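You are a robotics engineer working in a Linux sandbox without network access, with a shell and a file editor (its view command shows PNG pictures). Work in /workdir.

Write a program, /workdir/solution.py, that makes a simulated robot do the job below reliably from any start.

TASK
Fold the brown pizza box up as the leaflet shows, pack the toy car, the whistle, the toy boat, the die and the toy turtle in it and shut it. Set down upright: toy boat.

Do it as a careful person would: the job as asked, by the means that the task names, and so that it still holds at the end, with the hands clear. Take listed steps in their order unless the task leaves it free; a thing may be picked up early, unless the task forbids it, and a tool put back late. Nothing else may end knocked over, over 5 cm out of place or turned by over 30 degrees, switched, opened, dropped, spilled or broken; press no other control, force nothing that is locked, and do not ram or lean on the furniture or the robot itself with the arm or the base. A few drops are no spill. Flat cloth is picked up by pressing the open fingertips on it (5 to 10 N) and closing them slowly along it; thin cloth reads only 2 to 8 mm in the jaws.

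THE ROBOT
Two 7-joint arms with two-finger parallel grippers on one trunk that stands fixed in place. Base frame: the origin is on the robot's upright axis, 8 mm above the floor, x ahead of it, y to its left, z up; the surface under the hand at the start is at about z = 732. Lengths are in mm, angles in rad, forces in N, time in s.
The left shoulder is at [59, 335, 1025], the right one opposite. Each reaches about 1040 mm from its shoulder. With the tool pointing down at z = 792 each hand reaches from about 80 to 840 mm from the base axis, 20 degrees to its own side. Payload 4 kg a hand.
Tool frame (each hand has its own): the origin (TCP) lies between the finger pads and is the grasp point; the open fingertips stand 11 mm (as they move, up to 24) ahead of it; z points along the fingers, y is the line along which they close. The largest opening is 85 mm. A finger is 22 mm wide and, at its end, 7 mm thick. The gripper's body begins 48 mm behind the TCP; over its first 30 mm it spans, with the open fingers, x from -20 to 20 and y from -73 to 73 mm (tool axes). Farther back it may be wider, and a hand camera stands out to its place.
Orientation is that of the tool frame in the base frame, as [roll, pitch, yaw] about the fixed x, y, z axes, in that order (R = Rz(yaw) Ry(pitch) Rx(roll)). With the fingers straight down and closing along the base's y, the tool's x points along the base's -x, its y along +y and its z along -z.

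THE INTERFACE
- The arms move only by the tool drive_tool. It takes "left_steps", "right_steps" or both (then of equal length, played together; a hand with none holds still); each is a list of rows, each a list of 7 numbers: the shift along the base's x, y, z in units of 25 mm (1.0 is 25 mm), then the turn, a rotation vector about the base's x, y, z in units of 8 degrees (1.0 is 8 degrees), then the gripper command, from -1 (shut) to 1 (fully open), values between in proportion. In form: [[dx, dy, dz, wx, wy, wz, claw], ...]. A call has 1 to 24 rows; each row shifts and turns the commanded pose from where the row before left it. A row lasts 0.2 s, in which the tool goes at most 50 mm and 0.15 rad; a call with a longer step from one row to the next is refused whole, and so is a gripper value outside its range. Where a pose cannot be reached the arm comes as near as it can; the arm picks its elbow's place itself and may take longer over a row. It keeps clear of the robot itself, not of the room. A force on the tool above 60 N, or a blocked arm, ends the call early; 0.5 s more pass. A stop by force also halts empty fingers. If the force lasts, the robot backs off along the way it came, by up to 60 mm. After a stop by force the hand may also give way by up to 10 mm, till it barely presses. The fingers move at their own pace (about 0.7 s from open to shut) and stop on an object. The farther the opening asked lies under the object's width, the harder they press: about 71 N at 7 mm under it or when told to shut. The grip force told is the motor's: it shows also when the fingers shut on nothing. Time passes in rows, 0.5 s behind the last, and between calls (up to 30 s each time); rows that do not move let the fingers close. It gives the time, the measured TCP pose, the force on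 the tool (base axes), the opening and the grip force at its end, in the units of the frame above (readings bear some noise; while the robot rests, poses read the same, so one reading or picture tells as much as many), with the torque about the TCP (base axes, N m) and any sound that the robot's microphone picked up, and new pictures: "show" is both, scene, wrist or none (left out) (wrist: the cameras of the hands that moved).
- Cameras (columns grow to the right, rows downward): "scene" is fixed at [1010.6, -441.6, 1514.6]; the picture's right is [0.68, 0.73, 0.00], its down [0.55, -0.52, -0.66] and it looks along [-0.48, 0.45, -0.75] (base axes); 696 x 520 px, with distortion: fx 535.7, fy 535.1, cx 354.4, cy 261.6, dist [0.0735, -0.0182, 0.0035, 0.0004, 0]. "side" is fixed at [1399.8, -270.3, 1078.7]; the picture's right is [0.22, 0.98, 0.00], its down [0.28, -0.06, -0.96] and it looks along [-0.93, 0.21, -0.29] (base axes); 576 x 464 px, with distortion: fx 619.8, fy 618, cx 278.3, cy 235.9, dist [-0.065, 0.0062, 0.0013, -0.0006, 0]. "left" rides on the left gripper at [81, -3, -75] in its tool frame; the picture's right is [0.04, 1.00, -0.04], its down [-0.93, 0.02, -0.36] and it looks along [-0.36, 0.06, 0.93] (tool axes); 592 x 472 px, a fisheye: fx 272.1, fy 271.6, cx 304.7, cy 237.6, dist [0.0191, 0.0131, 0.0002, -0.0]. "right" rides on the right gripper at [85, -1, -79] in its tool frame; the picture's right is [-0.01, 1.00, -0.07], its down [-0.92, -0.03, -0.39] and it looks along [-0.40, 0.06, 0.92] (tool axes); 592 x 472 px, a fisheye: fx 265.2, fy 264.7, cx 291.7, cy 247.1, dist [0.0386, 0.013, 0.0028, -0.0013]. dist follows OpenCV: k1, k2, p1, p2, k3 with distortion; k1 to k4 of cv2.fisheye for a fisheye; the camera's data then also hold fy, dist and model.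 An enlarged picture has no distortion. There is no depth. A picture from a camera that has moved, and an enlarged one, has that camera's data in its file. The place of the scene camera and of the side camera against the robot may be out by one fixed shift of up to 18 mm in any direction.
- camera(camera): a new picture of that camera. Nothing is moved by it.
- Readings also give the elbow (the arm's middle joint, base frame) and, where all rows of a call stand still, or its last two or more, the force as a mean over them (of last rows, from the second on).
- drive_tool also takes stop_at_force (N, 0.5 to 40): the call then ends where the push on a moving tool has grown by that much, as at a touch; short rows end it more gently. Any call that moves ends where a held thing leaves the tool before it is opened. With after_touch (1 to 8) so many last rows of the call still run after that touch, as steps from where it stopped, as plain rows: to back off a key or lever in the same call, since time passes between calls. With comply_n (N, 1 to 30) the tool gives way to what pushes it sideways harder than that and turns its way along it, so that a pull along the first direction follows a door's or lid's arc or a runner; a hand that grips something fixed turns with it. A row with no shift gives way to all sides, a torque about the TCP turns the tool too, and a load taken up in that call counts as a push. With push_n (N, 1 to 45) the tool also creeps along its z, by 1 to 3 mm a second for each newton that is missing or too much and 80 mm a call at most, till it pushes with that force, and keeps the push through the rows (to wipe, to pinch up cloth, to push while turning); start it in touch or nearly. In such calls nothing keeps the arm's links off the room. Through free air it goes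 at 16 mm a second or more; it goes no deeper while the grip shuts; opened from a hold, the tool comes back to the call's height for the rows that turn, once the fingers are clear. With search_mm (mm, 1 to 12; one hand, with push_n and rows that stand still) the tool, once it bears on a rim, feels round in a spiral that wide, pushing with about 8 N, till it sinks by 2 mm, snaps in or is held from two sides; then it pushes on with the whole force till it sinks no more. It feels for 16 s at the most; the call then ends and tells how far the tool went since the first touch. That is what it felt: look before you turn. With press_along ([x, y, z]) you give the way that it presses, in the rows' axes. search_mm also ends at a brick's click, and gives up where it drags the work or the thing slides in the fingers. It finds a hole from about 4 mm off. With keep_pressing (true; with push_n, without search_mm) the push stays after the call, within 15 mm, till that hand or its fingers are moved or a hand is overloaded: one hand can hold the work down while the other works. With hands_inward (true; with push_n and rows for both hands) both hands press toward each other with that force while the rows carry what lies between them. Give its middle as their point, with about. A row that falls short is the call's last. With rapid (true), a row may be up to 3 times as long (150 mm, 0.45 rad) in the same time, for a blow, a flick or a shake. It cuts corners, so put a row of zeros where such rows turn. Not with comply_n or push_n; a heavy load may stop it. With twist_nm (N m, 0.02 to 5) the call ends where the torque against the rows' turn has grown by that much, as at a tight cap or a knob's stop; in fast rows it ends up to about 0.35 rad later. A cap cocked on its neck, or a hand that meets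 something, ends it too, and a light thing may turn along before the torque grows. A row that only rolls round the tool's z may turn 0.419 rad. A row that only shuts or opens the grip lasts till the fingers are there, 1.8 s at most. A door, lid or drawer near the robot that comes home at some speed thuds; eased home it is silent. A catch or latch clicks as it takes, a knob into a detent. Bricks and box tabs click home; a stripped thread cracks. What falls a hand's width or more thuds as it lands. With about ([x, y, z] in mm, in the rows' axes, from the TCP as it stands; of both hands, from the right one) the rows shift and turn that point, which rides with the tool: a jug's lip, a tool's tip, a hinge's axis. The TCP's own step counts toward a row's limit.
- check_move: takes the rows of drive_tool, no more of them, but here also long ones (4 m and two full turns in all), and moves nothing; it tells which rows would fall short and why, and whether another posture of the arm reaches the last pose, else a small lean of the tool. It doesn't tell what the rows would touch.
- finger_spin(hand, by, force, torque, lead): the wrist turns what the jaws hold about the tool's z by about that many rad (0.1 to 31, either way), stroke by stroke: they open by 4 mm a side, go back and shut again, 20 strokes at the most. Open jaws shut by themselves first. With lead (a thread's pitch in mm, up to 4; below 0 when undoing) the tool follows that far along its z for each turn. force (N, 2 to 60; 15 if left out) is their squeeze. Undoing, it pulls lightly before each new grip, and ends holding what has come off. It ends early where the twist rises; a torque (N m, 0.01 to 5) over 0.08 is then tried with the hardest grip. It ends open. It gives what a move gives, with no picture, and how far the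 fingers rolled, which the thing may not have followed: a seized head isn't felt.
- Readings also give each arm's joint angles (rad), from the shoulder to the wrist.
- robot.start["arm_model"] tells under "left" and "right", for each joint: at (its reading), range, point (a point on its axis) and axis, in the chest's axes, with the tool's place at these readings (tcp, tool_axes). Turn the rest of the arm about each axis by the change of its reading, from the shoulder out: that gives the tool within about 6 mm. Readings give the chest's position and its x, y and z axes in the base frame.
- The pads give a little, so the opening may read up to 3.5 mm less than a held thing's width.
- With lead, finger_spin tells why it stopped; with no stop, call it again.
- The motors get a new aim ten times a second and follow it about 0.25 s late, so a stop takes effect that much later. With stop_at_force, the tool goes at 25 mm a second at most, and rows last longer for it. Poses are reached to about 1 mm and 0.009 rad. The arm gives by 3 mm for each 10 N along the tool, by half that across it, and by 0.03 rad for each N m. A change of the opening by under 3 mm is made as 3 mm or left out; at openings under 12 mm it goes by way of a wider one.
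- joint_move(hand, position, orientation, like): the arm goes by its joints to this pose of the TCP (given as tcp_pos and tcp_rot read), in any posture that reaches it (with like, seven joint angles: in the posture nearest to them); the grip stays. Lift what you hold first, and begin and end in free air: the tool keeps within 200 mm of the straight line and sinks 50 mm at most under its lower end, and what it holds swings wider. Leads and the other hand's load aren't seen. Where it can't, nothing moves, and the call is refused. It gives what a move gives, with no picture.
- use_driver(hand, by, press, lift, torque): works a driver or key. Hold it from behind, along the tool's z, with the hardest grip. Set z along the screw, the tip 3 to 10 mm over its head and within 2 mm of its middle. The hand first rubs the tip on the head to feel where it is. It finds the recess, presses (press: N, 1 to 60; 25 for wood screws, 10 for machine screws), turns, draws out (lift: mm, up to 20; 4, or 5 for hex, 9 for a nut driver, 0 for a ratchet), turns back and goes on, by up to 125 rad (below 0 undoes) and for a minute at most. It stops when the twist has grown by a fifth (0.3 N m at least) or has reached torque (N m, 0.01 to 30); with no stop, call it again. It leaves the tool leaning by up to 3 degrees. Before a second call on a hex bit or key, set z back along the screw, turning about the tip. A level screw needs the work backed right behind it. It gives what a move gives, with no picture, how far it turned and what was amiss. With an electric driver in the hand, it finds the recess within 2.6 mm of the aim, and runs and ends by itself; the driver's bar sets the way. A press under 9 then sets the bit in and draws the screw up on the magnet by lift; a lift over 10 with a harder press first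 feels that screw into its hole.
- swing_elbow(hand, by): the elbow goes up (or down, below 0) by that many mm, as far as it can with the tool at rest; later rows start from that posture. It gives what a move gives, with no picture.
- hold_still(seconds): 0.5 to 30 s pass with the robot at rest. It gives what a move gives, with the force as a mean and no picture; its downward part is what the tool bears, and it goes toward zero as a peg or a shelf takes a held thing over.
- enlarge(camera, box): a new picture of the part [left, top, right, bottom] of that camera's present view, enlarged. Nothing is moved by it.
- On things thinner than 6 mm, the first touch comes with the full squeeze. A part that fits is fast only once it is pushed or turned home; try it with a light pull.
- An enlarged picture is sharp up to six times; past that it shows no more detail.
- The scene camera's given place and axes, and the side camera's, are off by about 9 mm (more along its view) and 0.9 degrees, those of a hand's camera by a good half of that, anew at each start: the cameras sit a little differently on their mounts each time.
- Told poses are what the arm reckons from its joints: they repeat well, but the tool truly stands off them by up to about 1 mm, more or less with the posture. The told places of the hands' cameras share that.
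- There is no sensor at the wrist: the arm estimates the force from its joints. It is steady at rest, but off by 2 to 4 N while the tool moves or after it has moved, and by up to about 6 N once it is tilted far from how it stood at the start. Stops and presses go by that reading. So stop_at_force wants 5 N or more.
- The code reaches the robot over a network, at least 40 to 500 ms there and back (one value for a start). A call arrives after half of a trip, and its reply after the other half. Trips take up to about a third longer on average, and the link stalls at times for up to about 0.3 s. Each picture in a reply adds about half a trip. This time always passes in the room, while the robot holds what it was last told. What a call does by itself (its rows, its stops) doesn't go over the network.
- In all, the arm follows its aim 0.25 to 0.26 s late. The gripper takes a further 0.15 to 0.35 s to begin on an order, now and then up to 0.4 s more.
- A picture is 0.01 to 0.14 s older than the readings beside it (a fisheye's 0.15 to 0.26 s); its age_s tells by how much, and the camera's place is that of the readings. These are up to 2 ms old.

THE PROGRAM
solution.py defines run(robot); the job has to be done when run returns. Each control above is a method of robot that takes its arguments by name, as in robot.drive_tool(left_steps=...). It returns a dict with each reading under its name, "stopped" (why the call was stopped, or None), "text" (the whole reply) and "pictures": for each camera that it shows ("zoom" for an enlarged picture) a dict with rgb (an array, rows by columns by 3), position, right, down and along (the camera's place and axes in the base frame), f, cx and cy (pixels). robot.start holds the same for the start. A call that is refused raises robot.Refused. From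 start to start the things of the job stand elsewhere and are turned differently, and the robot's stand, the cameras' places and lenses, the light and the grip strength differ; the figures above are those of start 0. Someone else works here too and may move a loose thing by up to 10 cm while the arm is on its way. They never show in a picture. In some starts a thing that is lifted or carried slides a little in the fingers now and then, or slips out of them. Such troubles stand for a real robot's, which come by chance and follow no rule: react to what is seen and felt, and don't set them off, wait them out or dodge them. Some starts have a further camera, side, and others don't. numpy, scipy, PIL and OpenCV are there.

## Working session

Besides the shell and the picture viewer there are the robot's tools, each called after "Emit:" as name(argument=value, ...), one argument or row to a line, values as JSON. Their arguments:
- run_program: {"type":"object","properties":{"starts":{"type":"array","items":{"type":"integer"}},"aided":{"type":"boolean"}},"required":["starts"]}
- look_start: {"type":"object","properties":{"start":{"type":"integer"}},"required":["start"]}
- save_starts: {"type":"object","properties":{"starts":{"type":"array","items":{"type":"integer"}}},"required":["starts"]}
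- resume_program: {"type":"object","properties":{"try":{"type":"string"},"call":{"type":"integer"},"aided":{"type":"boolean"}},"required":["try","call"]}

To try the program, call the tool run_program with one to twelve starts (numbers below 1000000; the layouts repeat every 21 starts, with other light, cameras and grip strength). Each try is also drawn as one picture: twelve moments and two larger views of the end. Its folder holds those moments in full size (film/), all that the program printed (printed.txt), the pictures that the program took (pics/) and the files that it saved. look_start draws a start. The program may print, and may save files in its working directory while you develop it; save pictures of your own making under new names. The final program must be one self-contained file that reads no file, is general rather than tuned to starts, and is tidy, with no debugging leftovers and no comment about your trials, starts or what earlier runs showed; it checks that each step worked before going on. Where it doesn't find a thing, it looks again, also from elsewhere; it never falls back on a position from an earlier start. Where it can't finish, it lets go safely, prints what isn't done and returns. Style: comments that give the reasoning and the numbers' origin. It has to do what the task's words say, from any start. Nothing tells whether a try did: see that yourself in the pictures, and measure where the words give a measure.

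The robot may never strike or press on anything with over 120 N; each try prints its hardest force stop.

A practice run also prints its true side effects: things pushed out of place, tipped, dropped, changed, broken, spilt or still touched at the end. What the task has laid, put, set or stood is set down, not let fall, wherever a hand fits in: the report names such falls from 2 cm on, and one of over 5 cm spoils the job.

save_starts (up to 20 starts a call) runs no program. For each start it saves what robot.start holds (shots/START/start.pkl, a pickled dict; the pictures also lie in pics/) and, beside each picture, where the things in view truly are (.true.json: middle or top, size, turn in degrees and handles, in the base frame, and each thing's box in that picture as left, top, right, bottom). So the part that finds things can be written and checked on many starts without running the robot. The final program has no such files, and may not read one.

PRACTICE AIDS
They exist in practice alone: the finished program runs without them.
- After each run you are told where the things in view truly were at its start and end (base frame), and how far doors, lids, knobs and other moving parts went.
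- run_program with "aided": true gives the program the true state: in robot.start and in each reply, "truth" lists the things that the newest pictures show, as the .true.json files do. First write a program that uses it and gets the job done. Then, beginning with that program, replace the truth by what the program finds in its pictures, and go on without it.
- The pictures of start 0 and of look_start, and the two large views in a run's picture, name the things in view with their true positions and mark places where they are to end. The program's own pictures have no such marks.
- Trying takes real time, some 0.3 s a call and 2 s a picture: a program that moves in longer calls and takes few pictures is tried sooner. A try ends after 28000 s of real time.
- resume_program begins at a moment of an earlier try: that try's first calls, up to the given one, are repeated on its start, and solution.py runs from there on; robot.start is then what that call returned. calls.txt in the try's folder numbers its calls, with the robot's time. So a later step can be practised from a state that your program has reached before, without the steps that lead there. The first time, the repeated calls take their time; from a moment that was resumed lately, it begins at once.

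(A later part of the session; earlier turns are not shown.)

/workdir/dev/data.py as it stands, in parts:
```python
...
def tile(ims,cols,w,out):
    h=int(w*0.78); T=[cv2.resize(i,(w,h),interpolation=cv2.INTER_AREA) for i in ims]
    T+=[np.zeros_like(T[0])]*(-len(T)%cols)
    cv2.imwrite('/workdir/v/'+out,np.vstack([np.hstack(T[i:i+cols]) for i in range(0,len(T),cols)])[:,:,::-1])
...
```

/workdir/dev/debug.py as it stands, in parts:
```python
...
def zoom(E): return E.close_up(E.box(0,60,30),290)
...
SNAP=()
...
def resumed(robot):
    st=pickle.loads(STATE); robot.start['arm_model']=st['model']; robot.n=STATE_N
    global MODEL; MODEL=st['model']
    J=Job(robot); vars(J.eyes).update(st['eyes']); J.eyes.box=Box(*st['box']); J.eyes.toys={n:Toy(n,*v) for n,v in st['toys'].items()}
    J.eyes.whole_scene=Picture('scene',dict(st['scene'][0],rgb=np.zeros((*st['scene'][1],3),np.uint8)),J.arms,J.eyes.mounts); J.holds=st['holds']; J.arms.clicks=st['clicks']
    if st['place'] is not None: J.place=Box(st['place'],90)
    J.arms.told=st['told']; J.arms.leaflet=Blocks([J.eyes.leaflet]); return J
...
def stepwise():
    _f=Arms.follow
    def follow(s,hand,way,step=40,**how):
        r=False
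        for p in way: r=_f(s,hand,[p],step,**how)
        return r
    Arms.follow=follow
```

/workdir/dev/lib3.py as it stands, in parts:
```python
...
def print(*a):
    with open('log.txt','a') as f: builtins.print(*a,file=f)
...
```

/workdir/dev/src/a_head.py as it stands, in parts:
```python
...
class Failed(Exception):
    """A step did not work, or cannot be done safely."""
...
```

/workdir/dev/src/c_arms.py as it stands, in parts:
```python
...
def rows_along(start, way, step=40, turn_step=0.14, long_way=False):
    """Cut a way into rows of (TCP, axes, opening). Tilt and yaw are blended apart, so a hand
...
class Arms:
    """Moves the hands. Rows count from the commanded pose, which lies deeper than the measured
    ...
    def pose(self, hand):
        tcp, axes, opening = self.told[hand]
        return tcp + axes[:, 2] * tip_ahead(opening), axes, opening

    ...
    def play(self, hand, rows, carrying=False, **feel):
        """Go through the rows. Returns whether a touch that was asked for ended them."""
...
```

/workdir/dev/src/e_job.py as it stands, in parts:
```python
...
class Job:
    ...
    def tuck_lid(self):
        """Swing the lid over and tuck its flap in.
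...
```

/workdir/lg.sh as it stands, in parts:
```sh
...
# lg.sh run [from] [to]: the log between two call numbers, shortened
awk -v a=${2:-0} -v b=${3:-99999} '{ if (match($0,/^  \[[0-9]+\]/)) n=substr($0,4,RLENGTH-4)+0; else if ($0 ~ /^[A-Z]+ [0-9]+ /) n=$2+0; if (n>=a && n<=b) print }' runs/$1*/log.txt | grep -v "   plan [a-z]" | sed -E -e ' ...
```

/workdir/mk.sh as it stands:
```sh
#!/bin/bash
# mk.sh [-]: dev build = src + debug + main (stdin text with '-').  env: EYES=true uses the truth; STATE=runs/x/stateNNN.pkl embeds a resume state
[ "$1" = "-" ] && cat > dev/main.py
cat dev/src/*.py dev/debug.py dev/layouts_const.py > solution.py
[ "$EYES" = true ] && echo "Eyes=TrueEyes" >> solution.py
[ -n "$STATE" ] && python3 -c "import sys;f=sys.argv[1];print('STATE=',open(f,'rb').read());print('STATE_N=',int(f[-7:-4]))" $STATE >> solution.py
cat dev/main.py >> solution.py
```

```bash
cd /workdir && for s in 1028 1032 1036 1021 1016 1039; do echo == $s; grep -n "tuck_lid\|^   !" runs/041_start$s/log.txt | awk '/tuck_lid/{f=1} f' | grep -v "plan \|park<\|hold_front\|let_go<" | head -9 | sed -E -e 's/ (s|fe|be)[+-]=(8[89]|9[01])//g' -e 's/ +/ /g' -e 's/\[ /[/g' -e 's/tuck_lid<shut//' | cut -c1-220; done
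```

```text
== 1028
349: [499]  r [-119.5 209.7 86.8] err [0.5 0. -0.5] F [-1.7 0.4 0.5] oF [-1. -0. -2.] g 0.0 box[577, -134, 733] 90 t0 fr=90 ri=82 in=98 fl=70 w-=88
351: [500]  r [-70.5 47.5 128.3] err [-0.5 0.9 -0.1] F [-2.1 0.7 0.7] oF [-1. -1. -2.] g 0.0 box[578, -135, 733] 90 t1 fr=90 ri=82 in=98 li=26 fl=70 w+=88 w-=88
352: [502]  r [0.4 -30.3 102.7] err [0.1 0.9 0.7] F [-1.2 1.9 0.6] oF [-0. 0. -4.] g 70.8 box[578, -135, 733] 90 t0 fr=90 ri=82 in=98 li=58 fl=77 w+=91 w-=88
355: [505]  r [0.8 -40.2 77.6] err [0.5 0.8 0.4] F [-2.3 1.2 1.9] oF [-3. 1. -2.] g 70.0 box[577, -136, 733] 93 t0 fr=89 ri=82 in=97 li=71 fl=74 w+=88 w-=88
356: [507] back_up<tuck_lid l [110.2 170.3 109.5] err [0.2 0.3 -0.5] F [-1.7 1.8 -0.9] oF [-2. 1. 1.] g 70.0 box[576, -136, 733] 93 t0 fr=89 ri=82 in=97 li=71 fl=74 w+=88 w-=88
358: [508] back_up<tuck_lid l [0.5 112.6 19.3] err [0.5 0.6 -0.7] F [-1.7 2.5 -0.9] oF [-2. 1. 1.] g 70.0 box[576, -136, 733] 93 t0 fr=89 ri=82 in=97 ba=90 li=71 fl=74 w-=88
359: [509] back_up<tuck_lid l [0.5 93.7 20.4] err [0.5 0.7 0.4] F [-1.8 3.3 -2.2] oF [-2. 0. -0.] g 70.4 box[580, -136, 733] 92 t0 fr=89 ri=82 in=97 ba=90 li=71 fl=81 w-=88
360: ! stopped in row 22 (right hand): the force on the tool changed by as much as was asked; the commanded pose now lies on the row's line, as far along as the tool got
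361: [510]  r [0.2 -50.8 65.1] err [-0.5 0. 1.2] F [0.1 0.5 0.8] oF [-1. 1. -3.] g 85.2 box[587, -138, 733] 91 t0 fr=89 ri=82 in=97 ba=86 li=82 fl=86
== 1032
357: [500]  r [-119.6 210.2 87.5] err [0.4 0.5 0.3] F [-0.1 1.9 -0.7] oF [-1. -2. -0.] g 0.0 box[588, -84, 750] 90 t0 fr=90 ri=84 in=97 fl=71 w-=95
359: [501]  r [-70.9 47.2 128.3] err [-0.9 0.6 -0.1] F [-0.8 4.5 -1.9] oF [1. -3. -0.] g 0.0 box[590, -84, 751] 90 t0 fr=90 ri=84 in=97 li=26 fl=71 w-=95
360: [503]  r [-0.8 -30.9 103.1] err [-1.1 0.3 1.2] F [-0.1 0.7 -0.3] oF [2. -2. 0.] g 72.0 box[589, -84, 750] 90 t0 fr=90 ri=84 in=97 li=57 fl=79 w+=95 w-=95
363: [506]  r [-0.8 -41.2 78.1] err [-1.2 -0.1 0.9] F [0. 0.4 2.2] oF [1. -0. -0.] g 72.0 box[588, -85, 750] 91 t0 fr=89 ri=84 in=95 li=70 fl=75 w+=94 w-=95
364: [508] back_up<tuck_lid l [107. 170.2 109.9] err [-3. 0.2 -0.1] F [-0.2 -1.1 -1.2] oF [1. 0. 1.] g 70.0 box[588, -84, 750] 91 t0 fr=89 ri=84 in=95 li=70 fl=75 w+=94 w-=95
366: [509] back_up<tuck_lid l [-2.5 111.7 19.6] err [-2.5 -0.3 -0.4] F [-0.1 0.6 -0.9] oF [1. 1. 2.] g 70.0 box[588, -84, 750] 91 t0 fr=89 ri=84 in=95 ba=90 li=70 fl=75 w-=95
367: [510] back_up<tuck_lid l [-2.1 93.3 19.7] err [-2.1 0.3 -0.3] F [-0.3 0.4 0.2] oF [0. 0. 2.] g 70.0 box[588, -84, 750] 91 t0 fr=89 ri=84 in=95 ba=91 li=70 fl=75 w-=95
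368: ! stopped in row 23 (right hand): the force on the tool changed by as much as was asked; the commanded pose now lies on the row's line, as far along as the tool got
369: [511]  r [-0.4 -50.5 66.1] err [-0.1 -0. 0.3] F [-0.7 0.1 2.5] oF [-0. -1. -1.] g 82.8 box[593, -84, 750] 91 t0 fr=89 ri=84 in=95 ba=87 li=80 fl=88
== 1036
357: [502]  r [-119.2 210. 87.7] err [0.8 0.3 0.5] F [2. -0.1 0.8] oF [-2. 2. 0.] g 0.0 box[576, -140, 735] 90 t0 fr=90 ri=80 in=100 fl=71 w-=90
359: [503]  r [-70.4 47.6 128.4] err [-0.4 1. -0.1] F [0.1 2.3 1.2] oF [-1. 1. -0.] g 0.0 box[576, -139, 736] 90 t1 fr=90 ri=80 in=100 li=26 fl=71 w+=90 w-=90
360: [505]  r [0.3 -30.4 103.3] err [-0. 0.8 1.4] F [-0.4 1.8 2.5] oF [1. -0. -0.] g 71.8 box[576, -140, 735] 90 t0 fr=90 ri=80 in=101 li=58 fl=75 w+=91 w-=90
363: [508]  r [0.6 -40.4 77.8] err [0.2 0.6 0.5] F [1.1 0.5 2.6] oF [0. 2. -1.] g 71.4 box[575, -140, 735] 93 t0 fr=89 ri=80 in=99 li=71 fl=74 w+=90 w-=90
364: [510] back_up<tuck_lid l [111.5 169.6 110.2] err [1.5 -0.4 0.2] F [-0.5 0.2 0.5] oF [0. 0. 2.] g 71.0 box[575, -140, 735] 93 t0 fr=89 ri=80 in=99 li=71 fl=74 w+=90 w-=90
366: [511] back_up<tuck_lid l [0.8 112. 19.3] err [0.8 0. -0.7] F [-0.7 0.4 0.3] oF [0. 1. 2.] g 71.0 box[575, -140, 735] 93 t0 fr=89 ri=80 in=99 ba=91 li=71 fl=74 w-=90
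367: [512] back_up<tuck_lid l [0.6 93.3 20. ] err [0.6 0.3 -0. ] F [-0.4 2.3 0.9] oF [0. -2. 2.] g 71.0 box[579, -141, 735] 93 t0 fr=89 ri=80 in=99 ba=90 li=71 fl=79 w-=90
368: ! stopped in row 7 (right hand): the held thing left the tool; the commanded pose is now the measured one
369: ! stopped in row 18 (right hand): the force on the tool changed by as much as was asked; the commanded pose now lies on the row's line, as far along as the tool got
== 1021
339: [483]  r [-119.6 210.3 87.4] err [0.4 0.6 0.2] F [-0.7 -2.3 2.1] oF [-0. -1. 1.] g 0.0 box[578, -150, 740] 90 t0 fr=90 ri=79 in=102 fl=71 w-=96
341: [484]  r [-69.8 46.9 128.2] err [0.2 0.3 -0.2] F [0.1 1.4 3.9] oF [1. -1. -0.] g 0.0 box[579, -150, 741] 90 t1 fr=90 ri=79 in=102 li=26 fl=71 w+=95 w-=96
342: [486]  r [0.4 -30.7 102.9] err [0.1 0.5 1. ] F [0.9 0.1 2.1] oF [-1. -1. 1.] g 71.2 box[578, -150, 740] 89 t0 fr=90 ri=78 in=102 li=58 fl=73 w+=96 w-=96
345: [489]  r [0. -41.3 78. ] err [-0.3 -0.3 0.8] F [1.1 -1.7 4.6] oF [-1. 1. 2.] g 71.2 box[578, -150, 740] 91 t0 fr=89 ri=78 in=100 li=70 fl=74 w+=95 w-=96
346: [491] back_up<tuck_lid l [109.8 169.5 110.4] err [-0.2 -0.5 0.4] F [-0.5 -1.3 1.6] oF [1. -0. 4.] g 71.2 box[578, -150, 740] 91 t0 fr=89 ri=78 in=100 li=71 fl=74 w+=95 w-=96
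348: [492] back_up<tuck_lid l [0. 112.2 20.3] err [0. 0.2 0.3] F [-0.9 2.2 0.3] oF [1. -1. 4.] g 71.2 box[578, -150, 740] 91 t0 fr=89 ri=78 in=100 ba=90 li=71 fl=74 w-=96
349: [493] back_up<tuck_lid l [-0.6 93.7 20.3] err [-0.6 0.7 0.3] F [-0.1 4.2 0. ] oF [1. -1. 4.] g 71.2 box[579, -151, 740] 90 t0 fr=89 ri=78 in=100 ba=90 li=71 fl=74 w-=96
350: [494]  r [0.1 -51.6 46.1] err [-0.2 -0.1 1.1] F [1.2 -1.3 5.9] oF [-1. 3. -1.] g 82.4 box[583, -150, 740] 90 t0 fr=89 ri=78 in=100 ba=87 li=94 fl=86
351: [495]  l [-0.5 112.7 21.1] err [-0.5 -0.3 1.1] F [-0.5 1.5 -1.9] oF [1. -1. 6.] g 71.2 box[583, -150, 740] 90 t0 fr=89 ri=78 in=100 ba=87 li=94 fl=85
== 1016
343: [484]  r [-119.6 210. 87.6] err [0.4 0.3 0.4] F [-2.1 1.2 -1.9] oF [1. 2. 0.] g 0.0 box[583, -75, 742] 90 t0 fr=90 ri=80 in=100 fl=71 w-=93
345: [485]  r [-71.2 45.7 127.9] err [-1.2 -0.9 -0.6] F [-1.3 1.4 -0.4] oF [3. 1. 1.] g 0.0 box[584, -75, 743] 91 t0 fr=90 ri=80 in=100 li=26 fl=71 w+=95 w-=93
346: [487]  r [-0.8 -31.9 102.4] err [-1.2 -0.8 0.5] F [-1.8 1. 0.6] oF [1. 2. 2.] g 71.6 box[584, -76, 742] 90 t0 fr=90 ri=80 in=100 li=59 fl=75 w+=95 w-=93
349: [490]  r [-1. -41.4 77.6] err [-1.4 -0.4 0.4] F [-1.7 1.8 -0.6] oF [2. 2. -0.] g 71.6 box[583, -76, 742] 91 t0 fr=89 ri=80 in=99 li=71 fl=74 w+=95 w-=93
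350: [492] back_up<tuck_lid l [109.9 170.4 109.8] err [-0.1 0.4 -0.2] F [0.7 -0. 0.5] oF [-1. 2. -1.] g 70.8 box[583, -76, 742] 91 t0 fr=89 ri=80 in=99 li=71 fl=74 w+=95 w-=93
352: [493] back_up<tuck_lid l [-0.3 112.6 20.4] err [-0.3 0.6 0.4] F [0.7 -1.5 1.1] oF [-1. 2. -1.] g 70.8 box[583, -76, 742] 91 t0 fr=89 ri=80 in=99 ba=91 li=71 fl=74 w-=93
353: [494] back_up<tuck_lid l [0.2 93.7 20.3] err [0.2 0.7 0.3] F [0.9 0.3 0.1] oF [-1. 1. -1.] g 70.8 box[583, -76, 742] 91 t0 fr=89 ri=80 in=99 ba=91 li=71 fl=74 w-=93
354: [495]  r [-0.8 -51.5 45.8] err [-1.2 0.1 0.8] F [-0.9 1.5 1.4] oF [1. 1. 1.] g 82.0 box[586, -76, 742] 91 t0 fr=89 ri=80 in=99 ba=87 li=94 fl=85
355: [496]  l [0.9 113.7 20.3] err [0.9 0.7 0.3] F [0.8 0.2 1.5] oF [-1. 1. 1.] g 70.8 box[586, -76, 742] 91 t0 fr=89 ri=80 in=99 ba=87 li=94 fl=85
== 1039
417: [594]  r [-119.5 210.6 87.3] err [0.5 0.9 0.1] F [-1.4 1.5 2.1] oF [2. 3. 0.] g 0.0 box[561, -225, 737] 90 t0 fr=90 ri=80 in=101 fl=71 w-=88
419: [595]  r [-70.8 46.7 128.1] err [-0.8 0. -0.3] F [-2.7 2.9 1.1] oF [-0. 2. -1.] g 0.0 box[562, -225, 737] 91 t1 fr=90 ri=80 in=101 li=26 fl=71 w-=88
420: [597]  r [-0.5 -31.3 103.1] err [-0.8 -0.1 1.2] F [-1.6 0.7 2.9] oF [1. 3. 1.] g 72.0 box[561, -225, 737] 90 t0 fr=90 ri=80 in=101 li=58 fl=74 w+=95 w-=88
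423: [600]  r [-0.8 -41.4 78.4] err [-1.2 -0.3 1.2] F [-0.2 2.5 1.1] oF [0. 2. 1.] g 72.0 box[560, -225, 736] 91 t0 fr=89 ri=80 in=99 li=70 fl=74 w+=94 w-=88
424: [602] back_up<tuck_lid l [110.1 170.4 110.5] err [0.1 0.4 0.5] F [-0.6 0.3 2.3] oF [0. 2. 1.] g 71.3 box[560, -225, 736] 91 t0 fr=89 ri=80 in=99 li=70 fl=74 w+=94 w-=88
426: [603] back_up<tuck_lid l [0.4 112.3 19.9] err [0.4 0.3 -0.1] F [1.6 0.7 1.9] oF [0. 2. 1.] g 71.3 box[560, -225, 736] 91 t0 fr=89 ri=80 in=99 ba=91 li=70 fl=74 w-=88
427: [604] back_up<tuck_lid l [0.3 93.6 19.9] err [0.3 0.6 -0.1] F [0.9 2.2 0.2] oF [0. 2. 2.] g 71.3 box[560, -225, 736] 91 t0 fr=89 ri=80 in=99 ba=91 li=70 fl=74 w-=88
428: [605]  r [-1.1 -52. 46.9] err [-1.4 -0.4 1.9] F [-2.8 1.2 3.9] oF [1. 1. 1.] g 82.8 box[562, -226, 736] 90 t0 fr=89 ri=80 in=99 ba=87 li=93 fl=86
429: [606]  l [1. 113.7 20.8] err [1. 0.7 0.8] F [0.8 0.4 -0.2] oF [-3. 1. 3.] g 71.3 box[562, -226, 736] 90 t0 fr=89 ri=80 in=99 ba=87 li=94 fl=86
```

```bash
cd /workdir && tail -12 dev/debug.py; ls runs/041_start1028/state4[89]* runs/041_start1032/state4[89]* runs/041_start1036/state{49,50}*; cat dev/ed.py
```

```text
    global MODEL; MODEL=robot.start.get('arm_model'); robot=Counted(robot)
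    try: main(robot)
    except Failed as e:
        if robot.fake: raise
        log('STUCK',e,' > '.join(f'{f.name}:{f.lineno}' for f in traceback.extract_tb(e.__traceback__))); zoom(JOB.eyes)
def stepwise():
    _f=Arms.follow
    def follow(s,hand,way,step=40,**how):
        r=False
        for p in way: r=_f(s,hand,[p],step,**how)
        return r
    Arms.follow=follow
runs/041_start1028/state483.pkl
runs/041_start1028/state489.pkl
runs/041_start1028/state495.pkl
runs/041_start1032/state480.pkl
runs/041_start1032/state484.pkl
runs/041_start1032/state490.pkl
runs/041_start1032/state496.pkl
runs/041_start1036/state493.pkl
runs/041_start1036/state499.pkl
"""tiny helper: sub(file, old, new); func(file, name, newtext) replaces a def (any indent)"""
import re
def P(f): return f if f.startswith('/') else '/workdir/dev/'+({'a':'src/a_head.py','b':'src/b_box.py','c':'src/c_arms.py','d':'src/d_eyes.py','e':'src/e_job.py'}.get(f,f))
def sub(f,old,new,n=1):
    s=open(P(f)).read(); assert s.count(old)==n,(s.count(old),old); open(P(f),'w').write(s.replace(old,new))
def func(f,name,new):
    s=open(P(f)).read(); m=list(re.finditer(r'^( *)def '+name+r'\(.*\n(?:(?:\1 .*)?\n)*',s,re.M)); assert len(m)==1,(name,len(m)); m=m[0]
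    tail=len(m.group(0))-len(m.group(0).rstrip('\n'))
    open(P(f),'w').write(s[:m.start()]+(new.strip('\n')+'\n'*tail if new.strip() else '')+s[m.end():])ls: cannot access 'runs/041_start1036/state50*': No such file or directory
```

```bash
cd /workdir && STATE=runs/041_start1032/state496.pkl ./mk.sh - <<'E'
def main(robot):
    J=resumed(robot); _b=Job.back_up
    J.let_go0=J.let_go
    calls=[0]
    def let_go(h):
        calls[0]+=1
        if calls[0]>2: J.let_go0(h)
    J.let_go=let_go
    def back_up(s,h):
        global SNAP
        _b(s,h); stepwise(); SNAP=('tuck_lid',)
    Job.back_up=back_up
    J.tuck_lid()
E
```

```text
(no output)
```

Emit:
resume_program(
  try="041_start1032",
  call=496,
  aided=true,
)

```text
start 1032: the program ran to its end; ended at 895 s after 51 calls; force stops 0; side effects: none; picture: runs/042_start1032/film.png
truly, at the start (base frame, mm): brown pizza box middle [528.0, -80.0, 750.0], turned -105.0 degrees; toy car middle [490.0, 95.0, 760.0], turned -154.0 degrees; brown pizza box inside top [530.0, -80.0, 752.0], turned -105.0 degrees; whistle middle [646.0, 83.0, 758.0], turned 57.0 degrees; toy boat middle [911.0, -16.0, 764.0], turned 14.0 degrees; die middle [598.0, 99.0, 760.0], turned 92.0 degrees; toy turtle middle [738.0, 46.0, 758.0], turned 178.0 degrees; box leaflet middle [691.0, 227.0, 881.0], turned -6.0 degrees; folded orange t-shirt middle [563.0, 477.0, 780.0], turned 86.0 degrees; folded orange t-shirt middle [553.0, 474.0, 759.0], turned 83.0 degrees; brown pizza box right front ear middle [402.0, -152.0, 750.0], turned to -0.0 degrees (shut 90.0, open 0.0); brown pizza box right side middle [502.0, -179.0, 750.0], turned to 0.0 degrees (shut 90.0, open 0.0); brown pizza box front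 wall middle [429.0, -54.0, 750.0], turned to -0.0 degrees (shut 90.0, open 0.0); brown pizza box wall top middle [406.0, -48.0, 750.0], turned to 0.0 degrees (shut 90.0, open 0.0); brown pizza box inner wall middle [383.0, -42.0, 750.0], turned to 0.0 degrees (shut 90.0, open 0.0); brown pizza box left front ear middle [453.0, 45.0, 750.0], turned to -0.0 degrees (shut 90.0, open 0.0)
truly, at the end (base frame, mm): brown pizza box middle [613.0, -88.0, 750.0], turned 92.0 degrees; toy car middle [556.0, -58.0, 763.0], turned 93.0 degrees; brown pizza box inside top [612.0, -88.0, 752.0], turned 92.0 degrees; whistle middle [640.0, -45.0, 761.0], turned 0.0 degrees; toy boat middle [569.0, -126.0, 767.0], turned -90.0 degrees; die middle [607.0, -87.0, 763.0], turned 92.0 degrees; toy turtle middle [645.0, -129.0, 761.0], turned -176.0 degrees; brown pizza box left lid wing middle [538.0, -167.0, 858.0], turned to 95.0 degrees (shut 90.0, open 0.0); brown pizza box lid flap middle [548.0, -91.0, 935.0], turned to 74.3 degrees (shut 90.0, open 0.0); brown pizza box lid middle [519.0, -92.0, 858.0], turned to 48.2 degrees (shut 90.0, open 0.0); brown pizza box left back ear middle [537.0, -149.0, 771.0], turned to 89.8 degrees (shut 90.0, open 0.0); brown pizza box left side middle [616.0, -170.0, 771.0], turned to 89.7 degrees (shut 90.0, open 0.0); box leaflet middle [691.0, 227.0, 881.0], turned -6.0 degrees; brown pizza box right lid wing middle [532.0, -15.0, 858.0], turned to 94.0 degrees (shut 90.0, open 0.0); folded orange t-shirt middle [563.0, 477.0, 780.0], turned 86.0 degrees; brown pizza box back wall middle [519.0, -92.0, 766.0], turned to 51.5 degrees (shut 90.0, open 0.0)
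truly, parts that move: brown pizza box right front ear turns from 90 (shut) to 0 (open) degrees: -0 at the start, -27.9 to 151.9 on the way, 89.5 at the end; brown pizza box right side turns from 90 (shut) to 0 (open) degrees: 0 at the start, 0 to 146.2 on the way, 88.9 at the end; brown pizza box front wall turns from 90 (shut) to 0 (open) degrees: -0 at the start, -0 to 90.7 on the way, 89.3 at the end; brown pizza box wall top turns from 90 (shut) to 0 (open) degrees: 0 at the start, 0 to 90.5 on the way, 83.8 at the end; brown pizza box inner wall turns from 90 (shut) to 0 (open) degrees: 0 at the start, 0 to 108.4 on the way, 95.1 at the end; brown pizza box left front ear turns from 90 (shut) to 0 (open) degrees: -0 at the start, -18.4 to 152.6 on the way, 89.5 at the end; brown pizza box right back ear turns from 90 (shut) to 0 (open) degrees: 0 at the start, -27.9 to 156.8 on the way, 90.1 at the end; brown pizza box back wall turns from 90 (shut) to 0 (open) degrees: -0 at the start, -1.4 to 90.7 on the way, 51.5 at the end
```

```bash
cd /workdir && grep -A22 "\[510\]" runs/042_start1032/log.txt | sed -E -e 's/ (s|fe|be)[+-]=(8[89]|9[01])//g' -e 's/ +/ /g' -e 's/\[ /[/g' | cut -c1-200; ls runs/042_start1032/pics/*.png | head -20; cd dev; python3 - <<'E'
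from data import *
F=sorted(glob.glob('/workdir/runs/042_start1032/pics/*.png'))[:9]
ims=[cv2.imread(f)[:,:,::-1] for f in F]; print(ims[0].shape)
h,w=ims[0].shape[:2]
tile([i[h//5:h*4//5,w//4:w*17//20] for i in ims[1:7]],3,520,'a.png')
E
```

```text
 [510] draw_back<let_go l [94.7 -80.1 84. ] err [-1.9 0.2 0.4] F [0.2 0.9 -1.1] oF [1. -1. -0.] g 25.6 box[590, -84, 750] 92 t0 fr=89 ri=84 in=95 li=58 fl=81 w+=94 w-=95
 [511] tuck_lid r [-0.8 -41.1 77.2] err [-1.1 -0.1 0. ] F [-1. 0.5 0.9] oF [-0. -0. -2.] g 70.0 box[590, -85, 750] 92 t0 fr=89 ri=84 in=95 li=70 fl=81 w+=94 w-=95
 [513] back_up<tuck_lid l [107.5 170.8 109.7] err [-2.5 0.8 -0.3] F [1.2 -0.1 -0.9] oF [-0. 1. 1.] g 70.7 box[590, -85, 750] 92 t0 fr=89 ri=84 in=95 li=70 fl=81 w+=94 w-=95
 plan back_up<tuck_lid left score 18 rank 1 rows 40 swing 0 cpu 0.1
 [514] back_up<tuck_lid l [-2.6 112.2 20.6] err [-2.6 0.2 0.6] F [-1.9 -0.2 0.3] oF [-0. 1. 0.] g 70.7 box[590, -85, 750] 92 t0 fr=89 ri=84 in=95 ba=90 li=70 fl=81 w-=95
 [515] back_up<tuck_lid l [-2.5 93.6 20.5] err [-2.5 0.6 0.5] F [-0.6 0.5 -1.2] oF [-0. 0. 0.] g 70.7 box[590, -85, 750] 92 t0 fr=89 ri=84 in=95 ba=90 li=70 fl=81 w-=95
 [516] tuck_lid r [-0.9 -40.5 76.7] err [-1.2 -0.2 0.1] F [-1. -0.5 0.8] oF [-1. 1. -1.] g 70.0 box[589, -85, 750] 92 t0 fr=89 ri=84 in=95 ba=90 li=71 fl=81 w-=95
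 [518] tuck_lid r [-0.5 -39.2 76.4] err [-0.8 -0.4 0.6] F [-0.3 -0.2 0.8] oF [-0. 1. -1.] g 64.4 box[589, -85, 750] 92 t0 fr=89 ri=84 in=95 ba=90 li=72 fl=92 w-=95
 [520] tuck_lid r [-0.8 -38.2 76.5] err [-1.1 -1. 1.2] F [-1.9 -0.9 1.3] oF [-0. 2. -1.] g 61.9 box[589, -85, 750] 92 t0 fr=89 ri=84 in=95 ba=88 li=73 fl=95 w-=95
 [522] tuck_lid r [-0.8 -35.2 76.1] err [-1.2 -0.1 1. ] F [-0.7 0. 1.1] oF [1. 3. -1.] g 58.0 box[590, -84, 750] 92 t0 fr=89 ri=84 in=95 ba=86 li=75 fl=108 w-=95
 [524] tuck_lid r [-0.6 -37. 69.1] err [-0.9 -0.4 0.2] F [-0.4 0.1 2.8] oF [0. 2. -1.] g 57.6 box[590, -84, 750] 92 t0 fr=89 ri=84 in=95 ba=85 li=79 fl=108 w-=95
 [526] tuck_lid r [-1. -38.5 63.8] err [-1.3 -0.6 1.1] F [0.4 -0.2 2.9] oF [-0. 2. -1.] g 57.6 box[590, -85, 750] 92 t0 fr=89 ri=84 in=95 ba=86 li=81 fl=108
 [528] tuck_lid r [-1.1 -39.3 56.6] err [-1.4 -0.5 0.2] F [0.4 -3.1 2.7] oF [0. 2. -1.] g 57.6 box[590, -85, 750] 91 t0 fr=89 ri=84 in=95 ba=86 li=84 fl=108
 [530] tuck_lid r [-1. -50.1 63.7] err [-1.3 0.2 3.4] F [-0.3 2. 2.6] oF [-1. 0. -1.] g 83.2 box[594, -85, 750] 92 t0 fr=89 ri=84 in=95 ba=86 li=82 fl=86
 [532] tuck_lid r [-1. -50.6 65.8] err [-1.3 0.1 7.5] F [-0.8 1.8 8.5] oF [-0. -0. -0.] g 84.1 box[594, -85, 750] 92 t0 fr=89 ri=84 in=95 ba=86 li=82 fl=86
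 [534] tuck_lid r [1.6 -51.4 60.7] err [1.2 0.1 12.7] F [1.6 3.1 13.3] oF [-0. -0. -0.] g 84.8 box[604, -85, 750] 90 t0 fr=89 ri=84 in=95 ba=90 li=77 fl=92
 [536] tuck_lid r [1.7 -50. 58.9] err [1.4 1.6 13.9] F [1.4 7.9 18.2] oF [-0. -0. -0.] g 84.1 box[604, -85, 750] 90 t0 fr=89 ri=84 in=95 ba=91 li=77 fl=92
 [538] tuck_lid l [-2. 113.2 20.8] err [-2. 0.2 0.8] F [0.5 -1. -0.3] oF [1. 8. 18.] g 70.7 box[604, -85, 750] 90 t0 fr=89 ri=84 in=95 ba=91 li=77 fl=92
 [540] tuck_lid l [-2.3 144.1 90.8] err [-2.3 1.1 0.8] F [1. -0.7 -1.1] oF [2. 7. 19.] g 70.7 box[606, -85, 750] 90 t0 fr=89 ri=84 in=95 li=77 fl=92 w+=94 w-=95
 [543] hover<park l [357.8 187.7 320.6] err [-2.8 1.1 0.6] F [-1.9 0.5 -1.6] oF [2. 7. 18.] g 0.0 box[606, -85, 750] 90 t0 fr=89 ri=84 in=95 li=77 fl=93 w+=94 w-=95
 plan hover<park left score 18 rank 1 rows 36 swing 0 cpu 0.1
 ! stopped in row 3 (right hand): the held thing left the tool; the commanded pose is now the measured one
 [545] tuck_lid r [0.1 -51.4 105.6] err [-0.2 0.2 0.6] F [0.3 1.2 -1. ] oF [-0. -1. -2.] g 81.2 box[613, -85, 750] 91 t0 fr=89 ri=84 in=95 li=64 fl=74 w+=94 w-=95
runs/042_start1032/pics/546_right.png
runs/042_start1032/pics/549_zoom.png
runs/042_start1032/pics/550_left.png
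runs/042_start1032/pics/551_right.png
runs/042_start1032/pics/568_zoom.png
runs/042_start1032/pics/570_zoom.png
runs/042_start1032/pics/572_zoom.png
runs/042_start1032/pics/574_zoom.png
runs/042_start1032/pics/576_zoom.png
runs/042_start1032/pics/578_zoom.png
runs/042_start1032/pics/580_zoom.png
runs/042_start1032/pics/582_zoom.png
runs/042_start1032/pics/584_zoom.png
runs/042_start1032/pics/586_zoom.png
runs/042_start1032/pics/588_zoom.png
runs/042_start1032/pics/590_zoom.png
runs/042_start1032/pics/592_zoom.png
runs/042_start1032/pics/598_zoom.png
(472, 592, 3)
```

View /workdir/v/a.png

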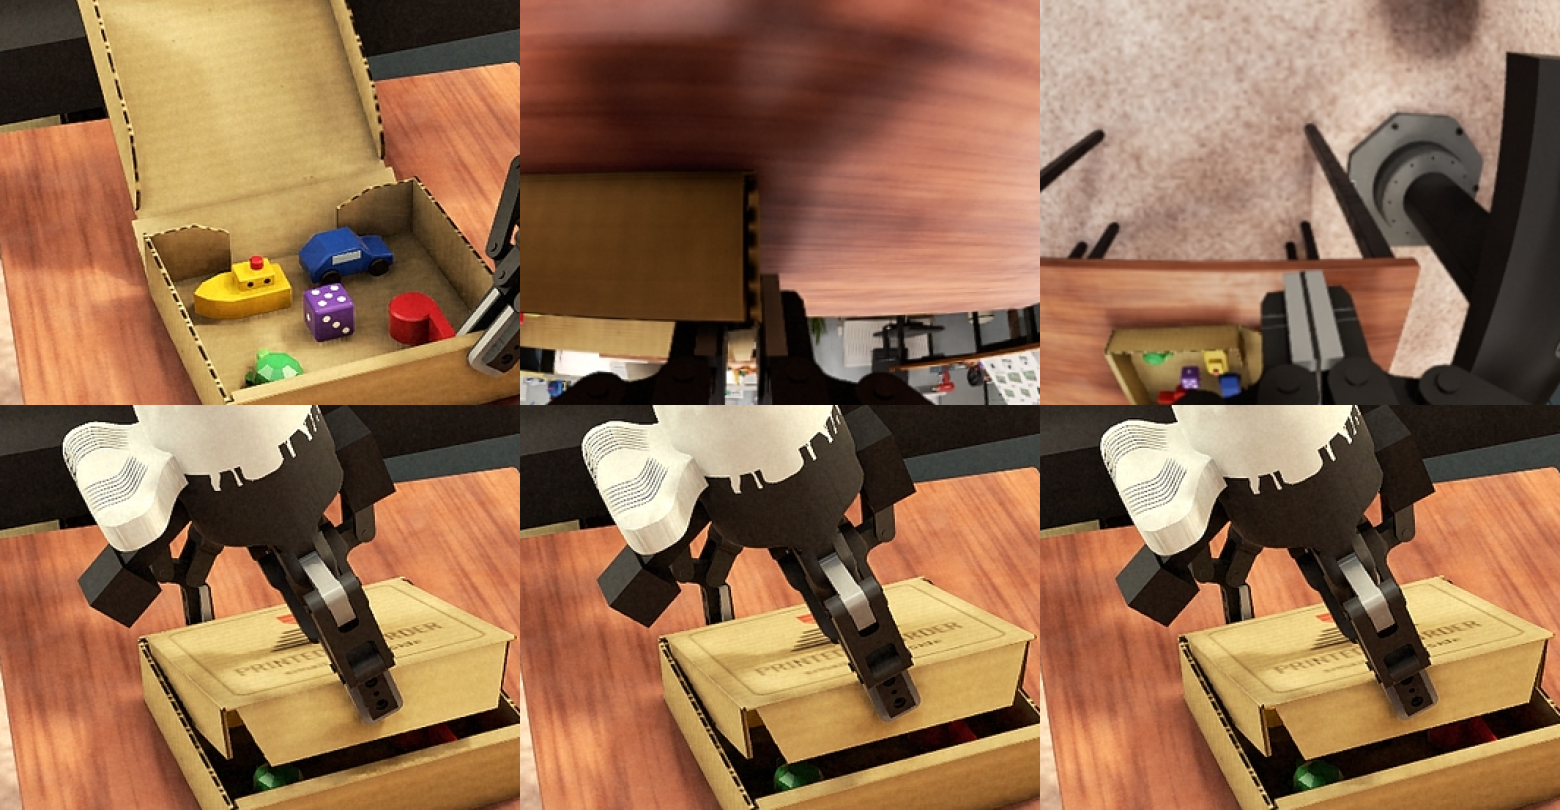

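```bash
cd /workdir && STATE=runs/041_start1032/state496.pkl ./mk.sh - <<'E'
def main(robot):
    J=resumed(robot); _b=Job.back_up
    J.let_go0=J.let_go
    calls=[0]
    def let_go(h):
        calls[0]+=1
        if calls[0]>2: J.let_go0(h)
    J.let_go=let_go
    _f=Arms.follow
    def follow(s,hand,way,step=40,**how):
        global SNAP
        _f(s,hand,way[:7],step,**how); SNAP=('tuck_lid',)
        for r in rows_along(s.pose(hand),way[6:9],step): s.play(hand,[r])
        raise Failed('enough')
    def back_up(s,h):
        _b(s,h); Arms.follow=follow
    Job.back_up=back_up
    J.tuck_lid()
E
```

```text
(no output)
```

Emit:
resume_program(
  try="041_start1032",
  call=496,
  aided=true,
)

```text
start 1032: the program ran to its end; ended at 874 s after 35 calls; force stops 0; side effects: toy box lid is still touched; picture: runs/043_start1032/film.png
truly, at the start (base frame, mm): brown pizza box middle [528.0, -80.0, 750.0], turned -105.0 degrees; toy car middle [490.0, 95.0, 760.0], turned -154.0 degrees; brown pizza box inside top [530.0, -80.0, 752.0], turned -105.0 degrees; whistle middle [646.0, 83.0, 758.0], turned 57.0 degrees; toy boat middle [911.0, -16.0, 764.0], turned 14.0 degrees; die middle [598.0, 99.0, 760.0], turned 92.0 degrees; toy turtle middle [738.0, 46.0, 758.0], turned 178.0 degrees; box leaflet middle [691.0, 227.0, 881.0], turned -6.0 degrees; folded orange t-shirt middle [563.0, 477.0, 780.0], turned 86.0 degrees; folded orange t-shirt middle [553.0, 474.0, 759.0], turned 83.0 degrees; brown pizza box right front ear middle [402.0, -152.0, 750.0], turned to -0.0 degrees (shut 90.0, open 0.0); brown pizza box right side middle [502.0, -179.0, 750.0], turned to 0.0 degrees (shut 90.0, open 0.0); brown pizza box front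 wall middle [429.0, -54.0, 750.0], turned to -0.0 degrees (shut 90.0, open 0.0); brown pizza box wall top middle [406.0, -48.0, 750.0], turned to 0.0 degrees (shut 90.0, open 0.0); brown pizza box inner wall middle [383.0, -42.0, 750.0], turned to 0.0 degrees (shut 90.0, open 0.0); brown pizza box left front ear middle [453.0, 45.0, 750.0], turned to -0.0 degrees (shut 90.0, open 0.0)
truly, at the end (base frame, mm): brown pizza box middle [592.0, -83.0, 750.0], turned 91.0 degrees; toy boat middle [548.0, -122.0, 767.0], turned -91.0 degrees; toy turtle middle [624.0, -125.0, 761.0], turned -177.0 degrees; brown pizza box back wall middle [510.0, -84.0, 771.0], turned to 86.3 degrees (shut 90.0, open 0.0); brown pizza box lid flap middle [662.0, -81.0, 793.0], turned to 89.3 degrees (shut 90.0, open 0.0); brown pizza box wall top middle [671.0, -81.0, 792.0], turned to 83.7 degrees (shut 90.0, open 0.0); brown pizza box inner wall middle [667.0, -81.0, 772.0], turned to 95.3 degrees (shut 90.0, open 0.0); brown pizza box lid middle [584.0, -83.0, 800.0], turned to 87.0 degrees (shut 90.0, open 0.0); brown pizza box front wall middle [674.0, -81.0, 771.0], turned to 89.3 degrees (shut 90.0, open 0.0); brown pizza box left back ear middle [515.0, -143.0, 771.0], turned to 89.2 degrees (shut 90.0, open 0.0); brown pizza box right back ear middle [513.0, -26.0, 771.0], turned to 89.2 degrees (shut 90.0, open 0.0); brown pizza box left front ear middle [672.0, -137.0, 771.0], turned to 89.5 degrees (shut 90.0, open 0.0); brown pizza box right front ear middle [670.0, -25.0, 771.0], turned to 89.5 degrees (shut 90.0, open 0.0); brown pizza box left lid wing middle [590.0, -158.0, 785.0], turned to 94.9 degrees (shut 90.0, open 0.0); brown pizza box left side middle [594.0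, -164.0, 771.0], turned to 89.7 degrees (shut 90.0, open 0.0); brown pizza box right lid wing middle [587.0, -7.0, 785.0], turned to 93.9 degrees (shut 90.0, open 0.0)
truly, parts that move: brown pizza box right front ear turns from 90 (shut) to 0 (open) degrees: -0 at the start, -0 to 89.6 on the way, 89.5 at the end; brown pizza box right side turns from 90 (shut) to 0 (open) degrees: 0 at the start, 0 to 89 on the way, 88.9 at the end; brown pizza box front wall turns from 90 (shut) to 0 (open) degrees: -0 at the start, -0 to 90.1 on the way, 89.3 at the end; brown pizza box wall top turns from 90 (shut) to 0 (open) degrees: 0 at the start, 0 to 84 on the way, 83.7 at the end; brown pizza box inner wall turns from 90 (shut) to 0 (open) degrees: 0 at the start, 0 to 96.7 on the way, 95.3 at the end; brown pizza box left front ear turns from 90 (shut) to 0 (open) degrees: -0 at the start, -0 to 89.5 on the way, 89.5 at the end; brown pizza box right back ear turns from 90 (shut) to 0 (open) degrees: 89.7 at the start, 89.2 to 89.9 on the way, 89.2 at the end; brown pizza box left side turns from 90 (shut) to 0 (open) degrees: 89.8 at the start, 89.7 to 89.8 on the way, 89.7 at the end
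```

```bash
cd /workdir && grep -A12 "\[515\]" runs/043_start1032/log.txt | sed -E -e 's/ (s|fe|be)[+-]=(8[89]|9[01])//g' -e 's/ +/ /g' -e 's/\[ /[/g' | cut -c1-200; cd dev; python3 - <<'E'
from data import *
F=sorted(glob.glob('/workdir/runs/043_start1032/pics/*zoom.png'))[1:]
ims=[cv2.imread(f)[:,:,::-1] for f in F]; print(len(F))
h,w=ims[0].shape[:2]
tile([i[h*2//5:h*9//10,w*2//5:w*18//20] for i in ims[0:6]],3,480,'a.png')
E
```

```text
 [515] back_up<tuck_lid l [-2.2 93.2 19.4] err [-2.2 0.2 -0.6] F [-0.7 0.7 -1.7] oF [-0. 0. -0.] g 70.0 box[589, -85, 750] 91 t0 fr=89 ri=84 in=95 ba=90 li=70 fl=74 w-=95
 [516] tuck_lid r [-1.7 -39.8 56.6] err [-2. -1.1 0.2] F [0.2 -2.3 0.7] oF [0. 3. -2.] g 59.2 box[589, -85, 750] 91 t0 fr=89 ri=84 in=95 ba=86 li=85 fl=102
 [517] tuck_lid r [-1.7 -39.9 57.1] err [-2. -1.1 0.7] F [0.1 -2.2 0.6] oF [1. 3. -2.] g 59.2 box[589, -85, 750] 91 t0 fr=89 ri=84 in=95 ba=86 li=84 fl=102
 [519] tuck_lid r [-0.7 -41.9 58.2] err [-1.1 -0.9 1. ] F [0.7 -1.1 0.8] oF [-0. 2. -1.] g 64.4 box[590, -85, 750] 91 t0 fr=89 ri=84 in=95 ba=86 li=84 fl=90
 [521] tuck_lid r [-1. -43.3 58.9] err [-1.3 0.1 1. ] F [0.4 0.9 1. ] oF [-1. 1. -1.] g 68.4 box[590, -84, 750] 91 t0 fr=89 ri=84 in=95 ba=86 li=84 fl=89
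 [523] tuck_lid r [-1.1 -46.3 59.5] err [-1.5 -0.6 0.8] F [0.9 0.8 0.9] oF [-0. 1. -1.] g 73.3 box[591, -84, 750] 91 t0 fr=89 ri=84 in=95 ba=86 li=84 fl=89
 [525] tuck_lid r [-0.7 -48.1 60. ] err [-1. -0.1 0.5] F [1.2 0.2 0.4] oF [-1. 1. -1.] g 77.6 box[592, -84, 750] 91 t0 fr=89 ri=84 in=95 ba=86 li=84 fl=89
 [527] tuck_lid r [-1.3 -50.9 61.3] err [-1.6 -0.6 1.1] F [0.5 -0. 0.9] oF [-0. 1. -1.] g 82.4 box[593, -84, 750] 91 t0 fr=89 ri=84 in=95 ba=86 li=84 fl=89
 [529] tuck_lid r [-0.6 -51.3 58.9] err [-0.9 -0.5 0.6] F [0.5 -0.2 0.5] oF [-1. 1. -1.] g 82.4 box[592, -83, 750] 91 t0 fr=89 ri=84 in=95 ba=86 li=87 fl=89
STUCK enough run:2162 > main:2193 > tuck_lid:1984 > catches:1975 > follow:2189
8
```

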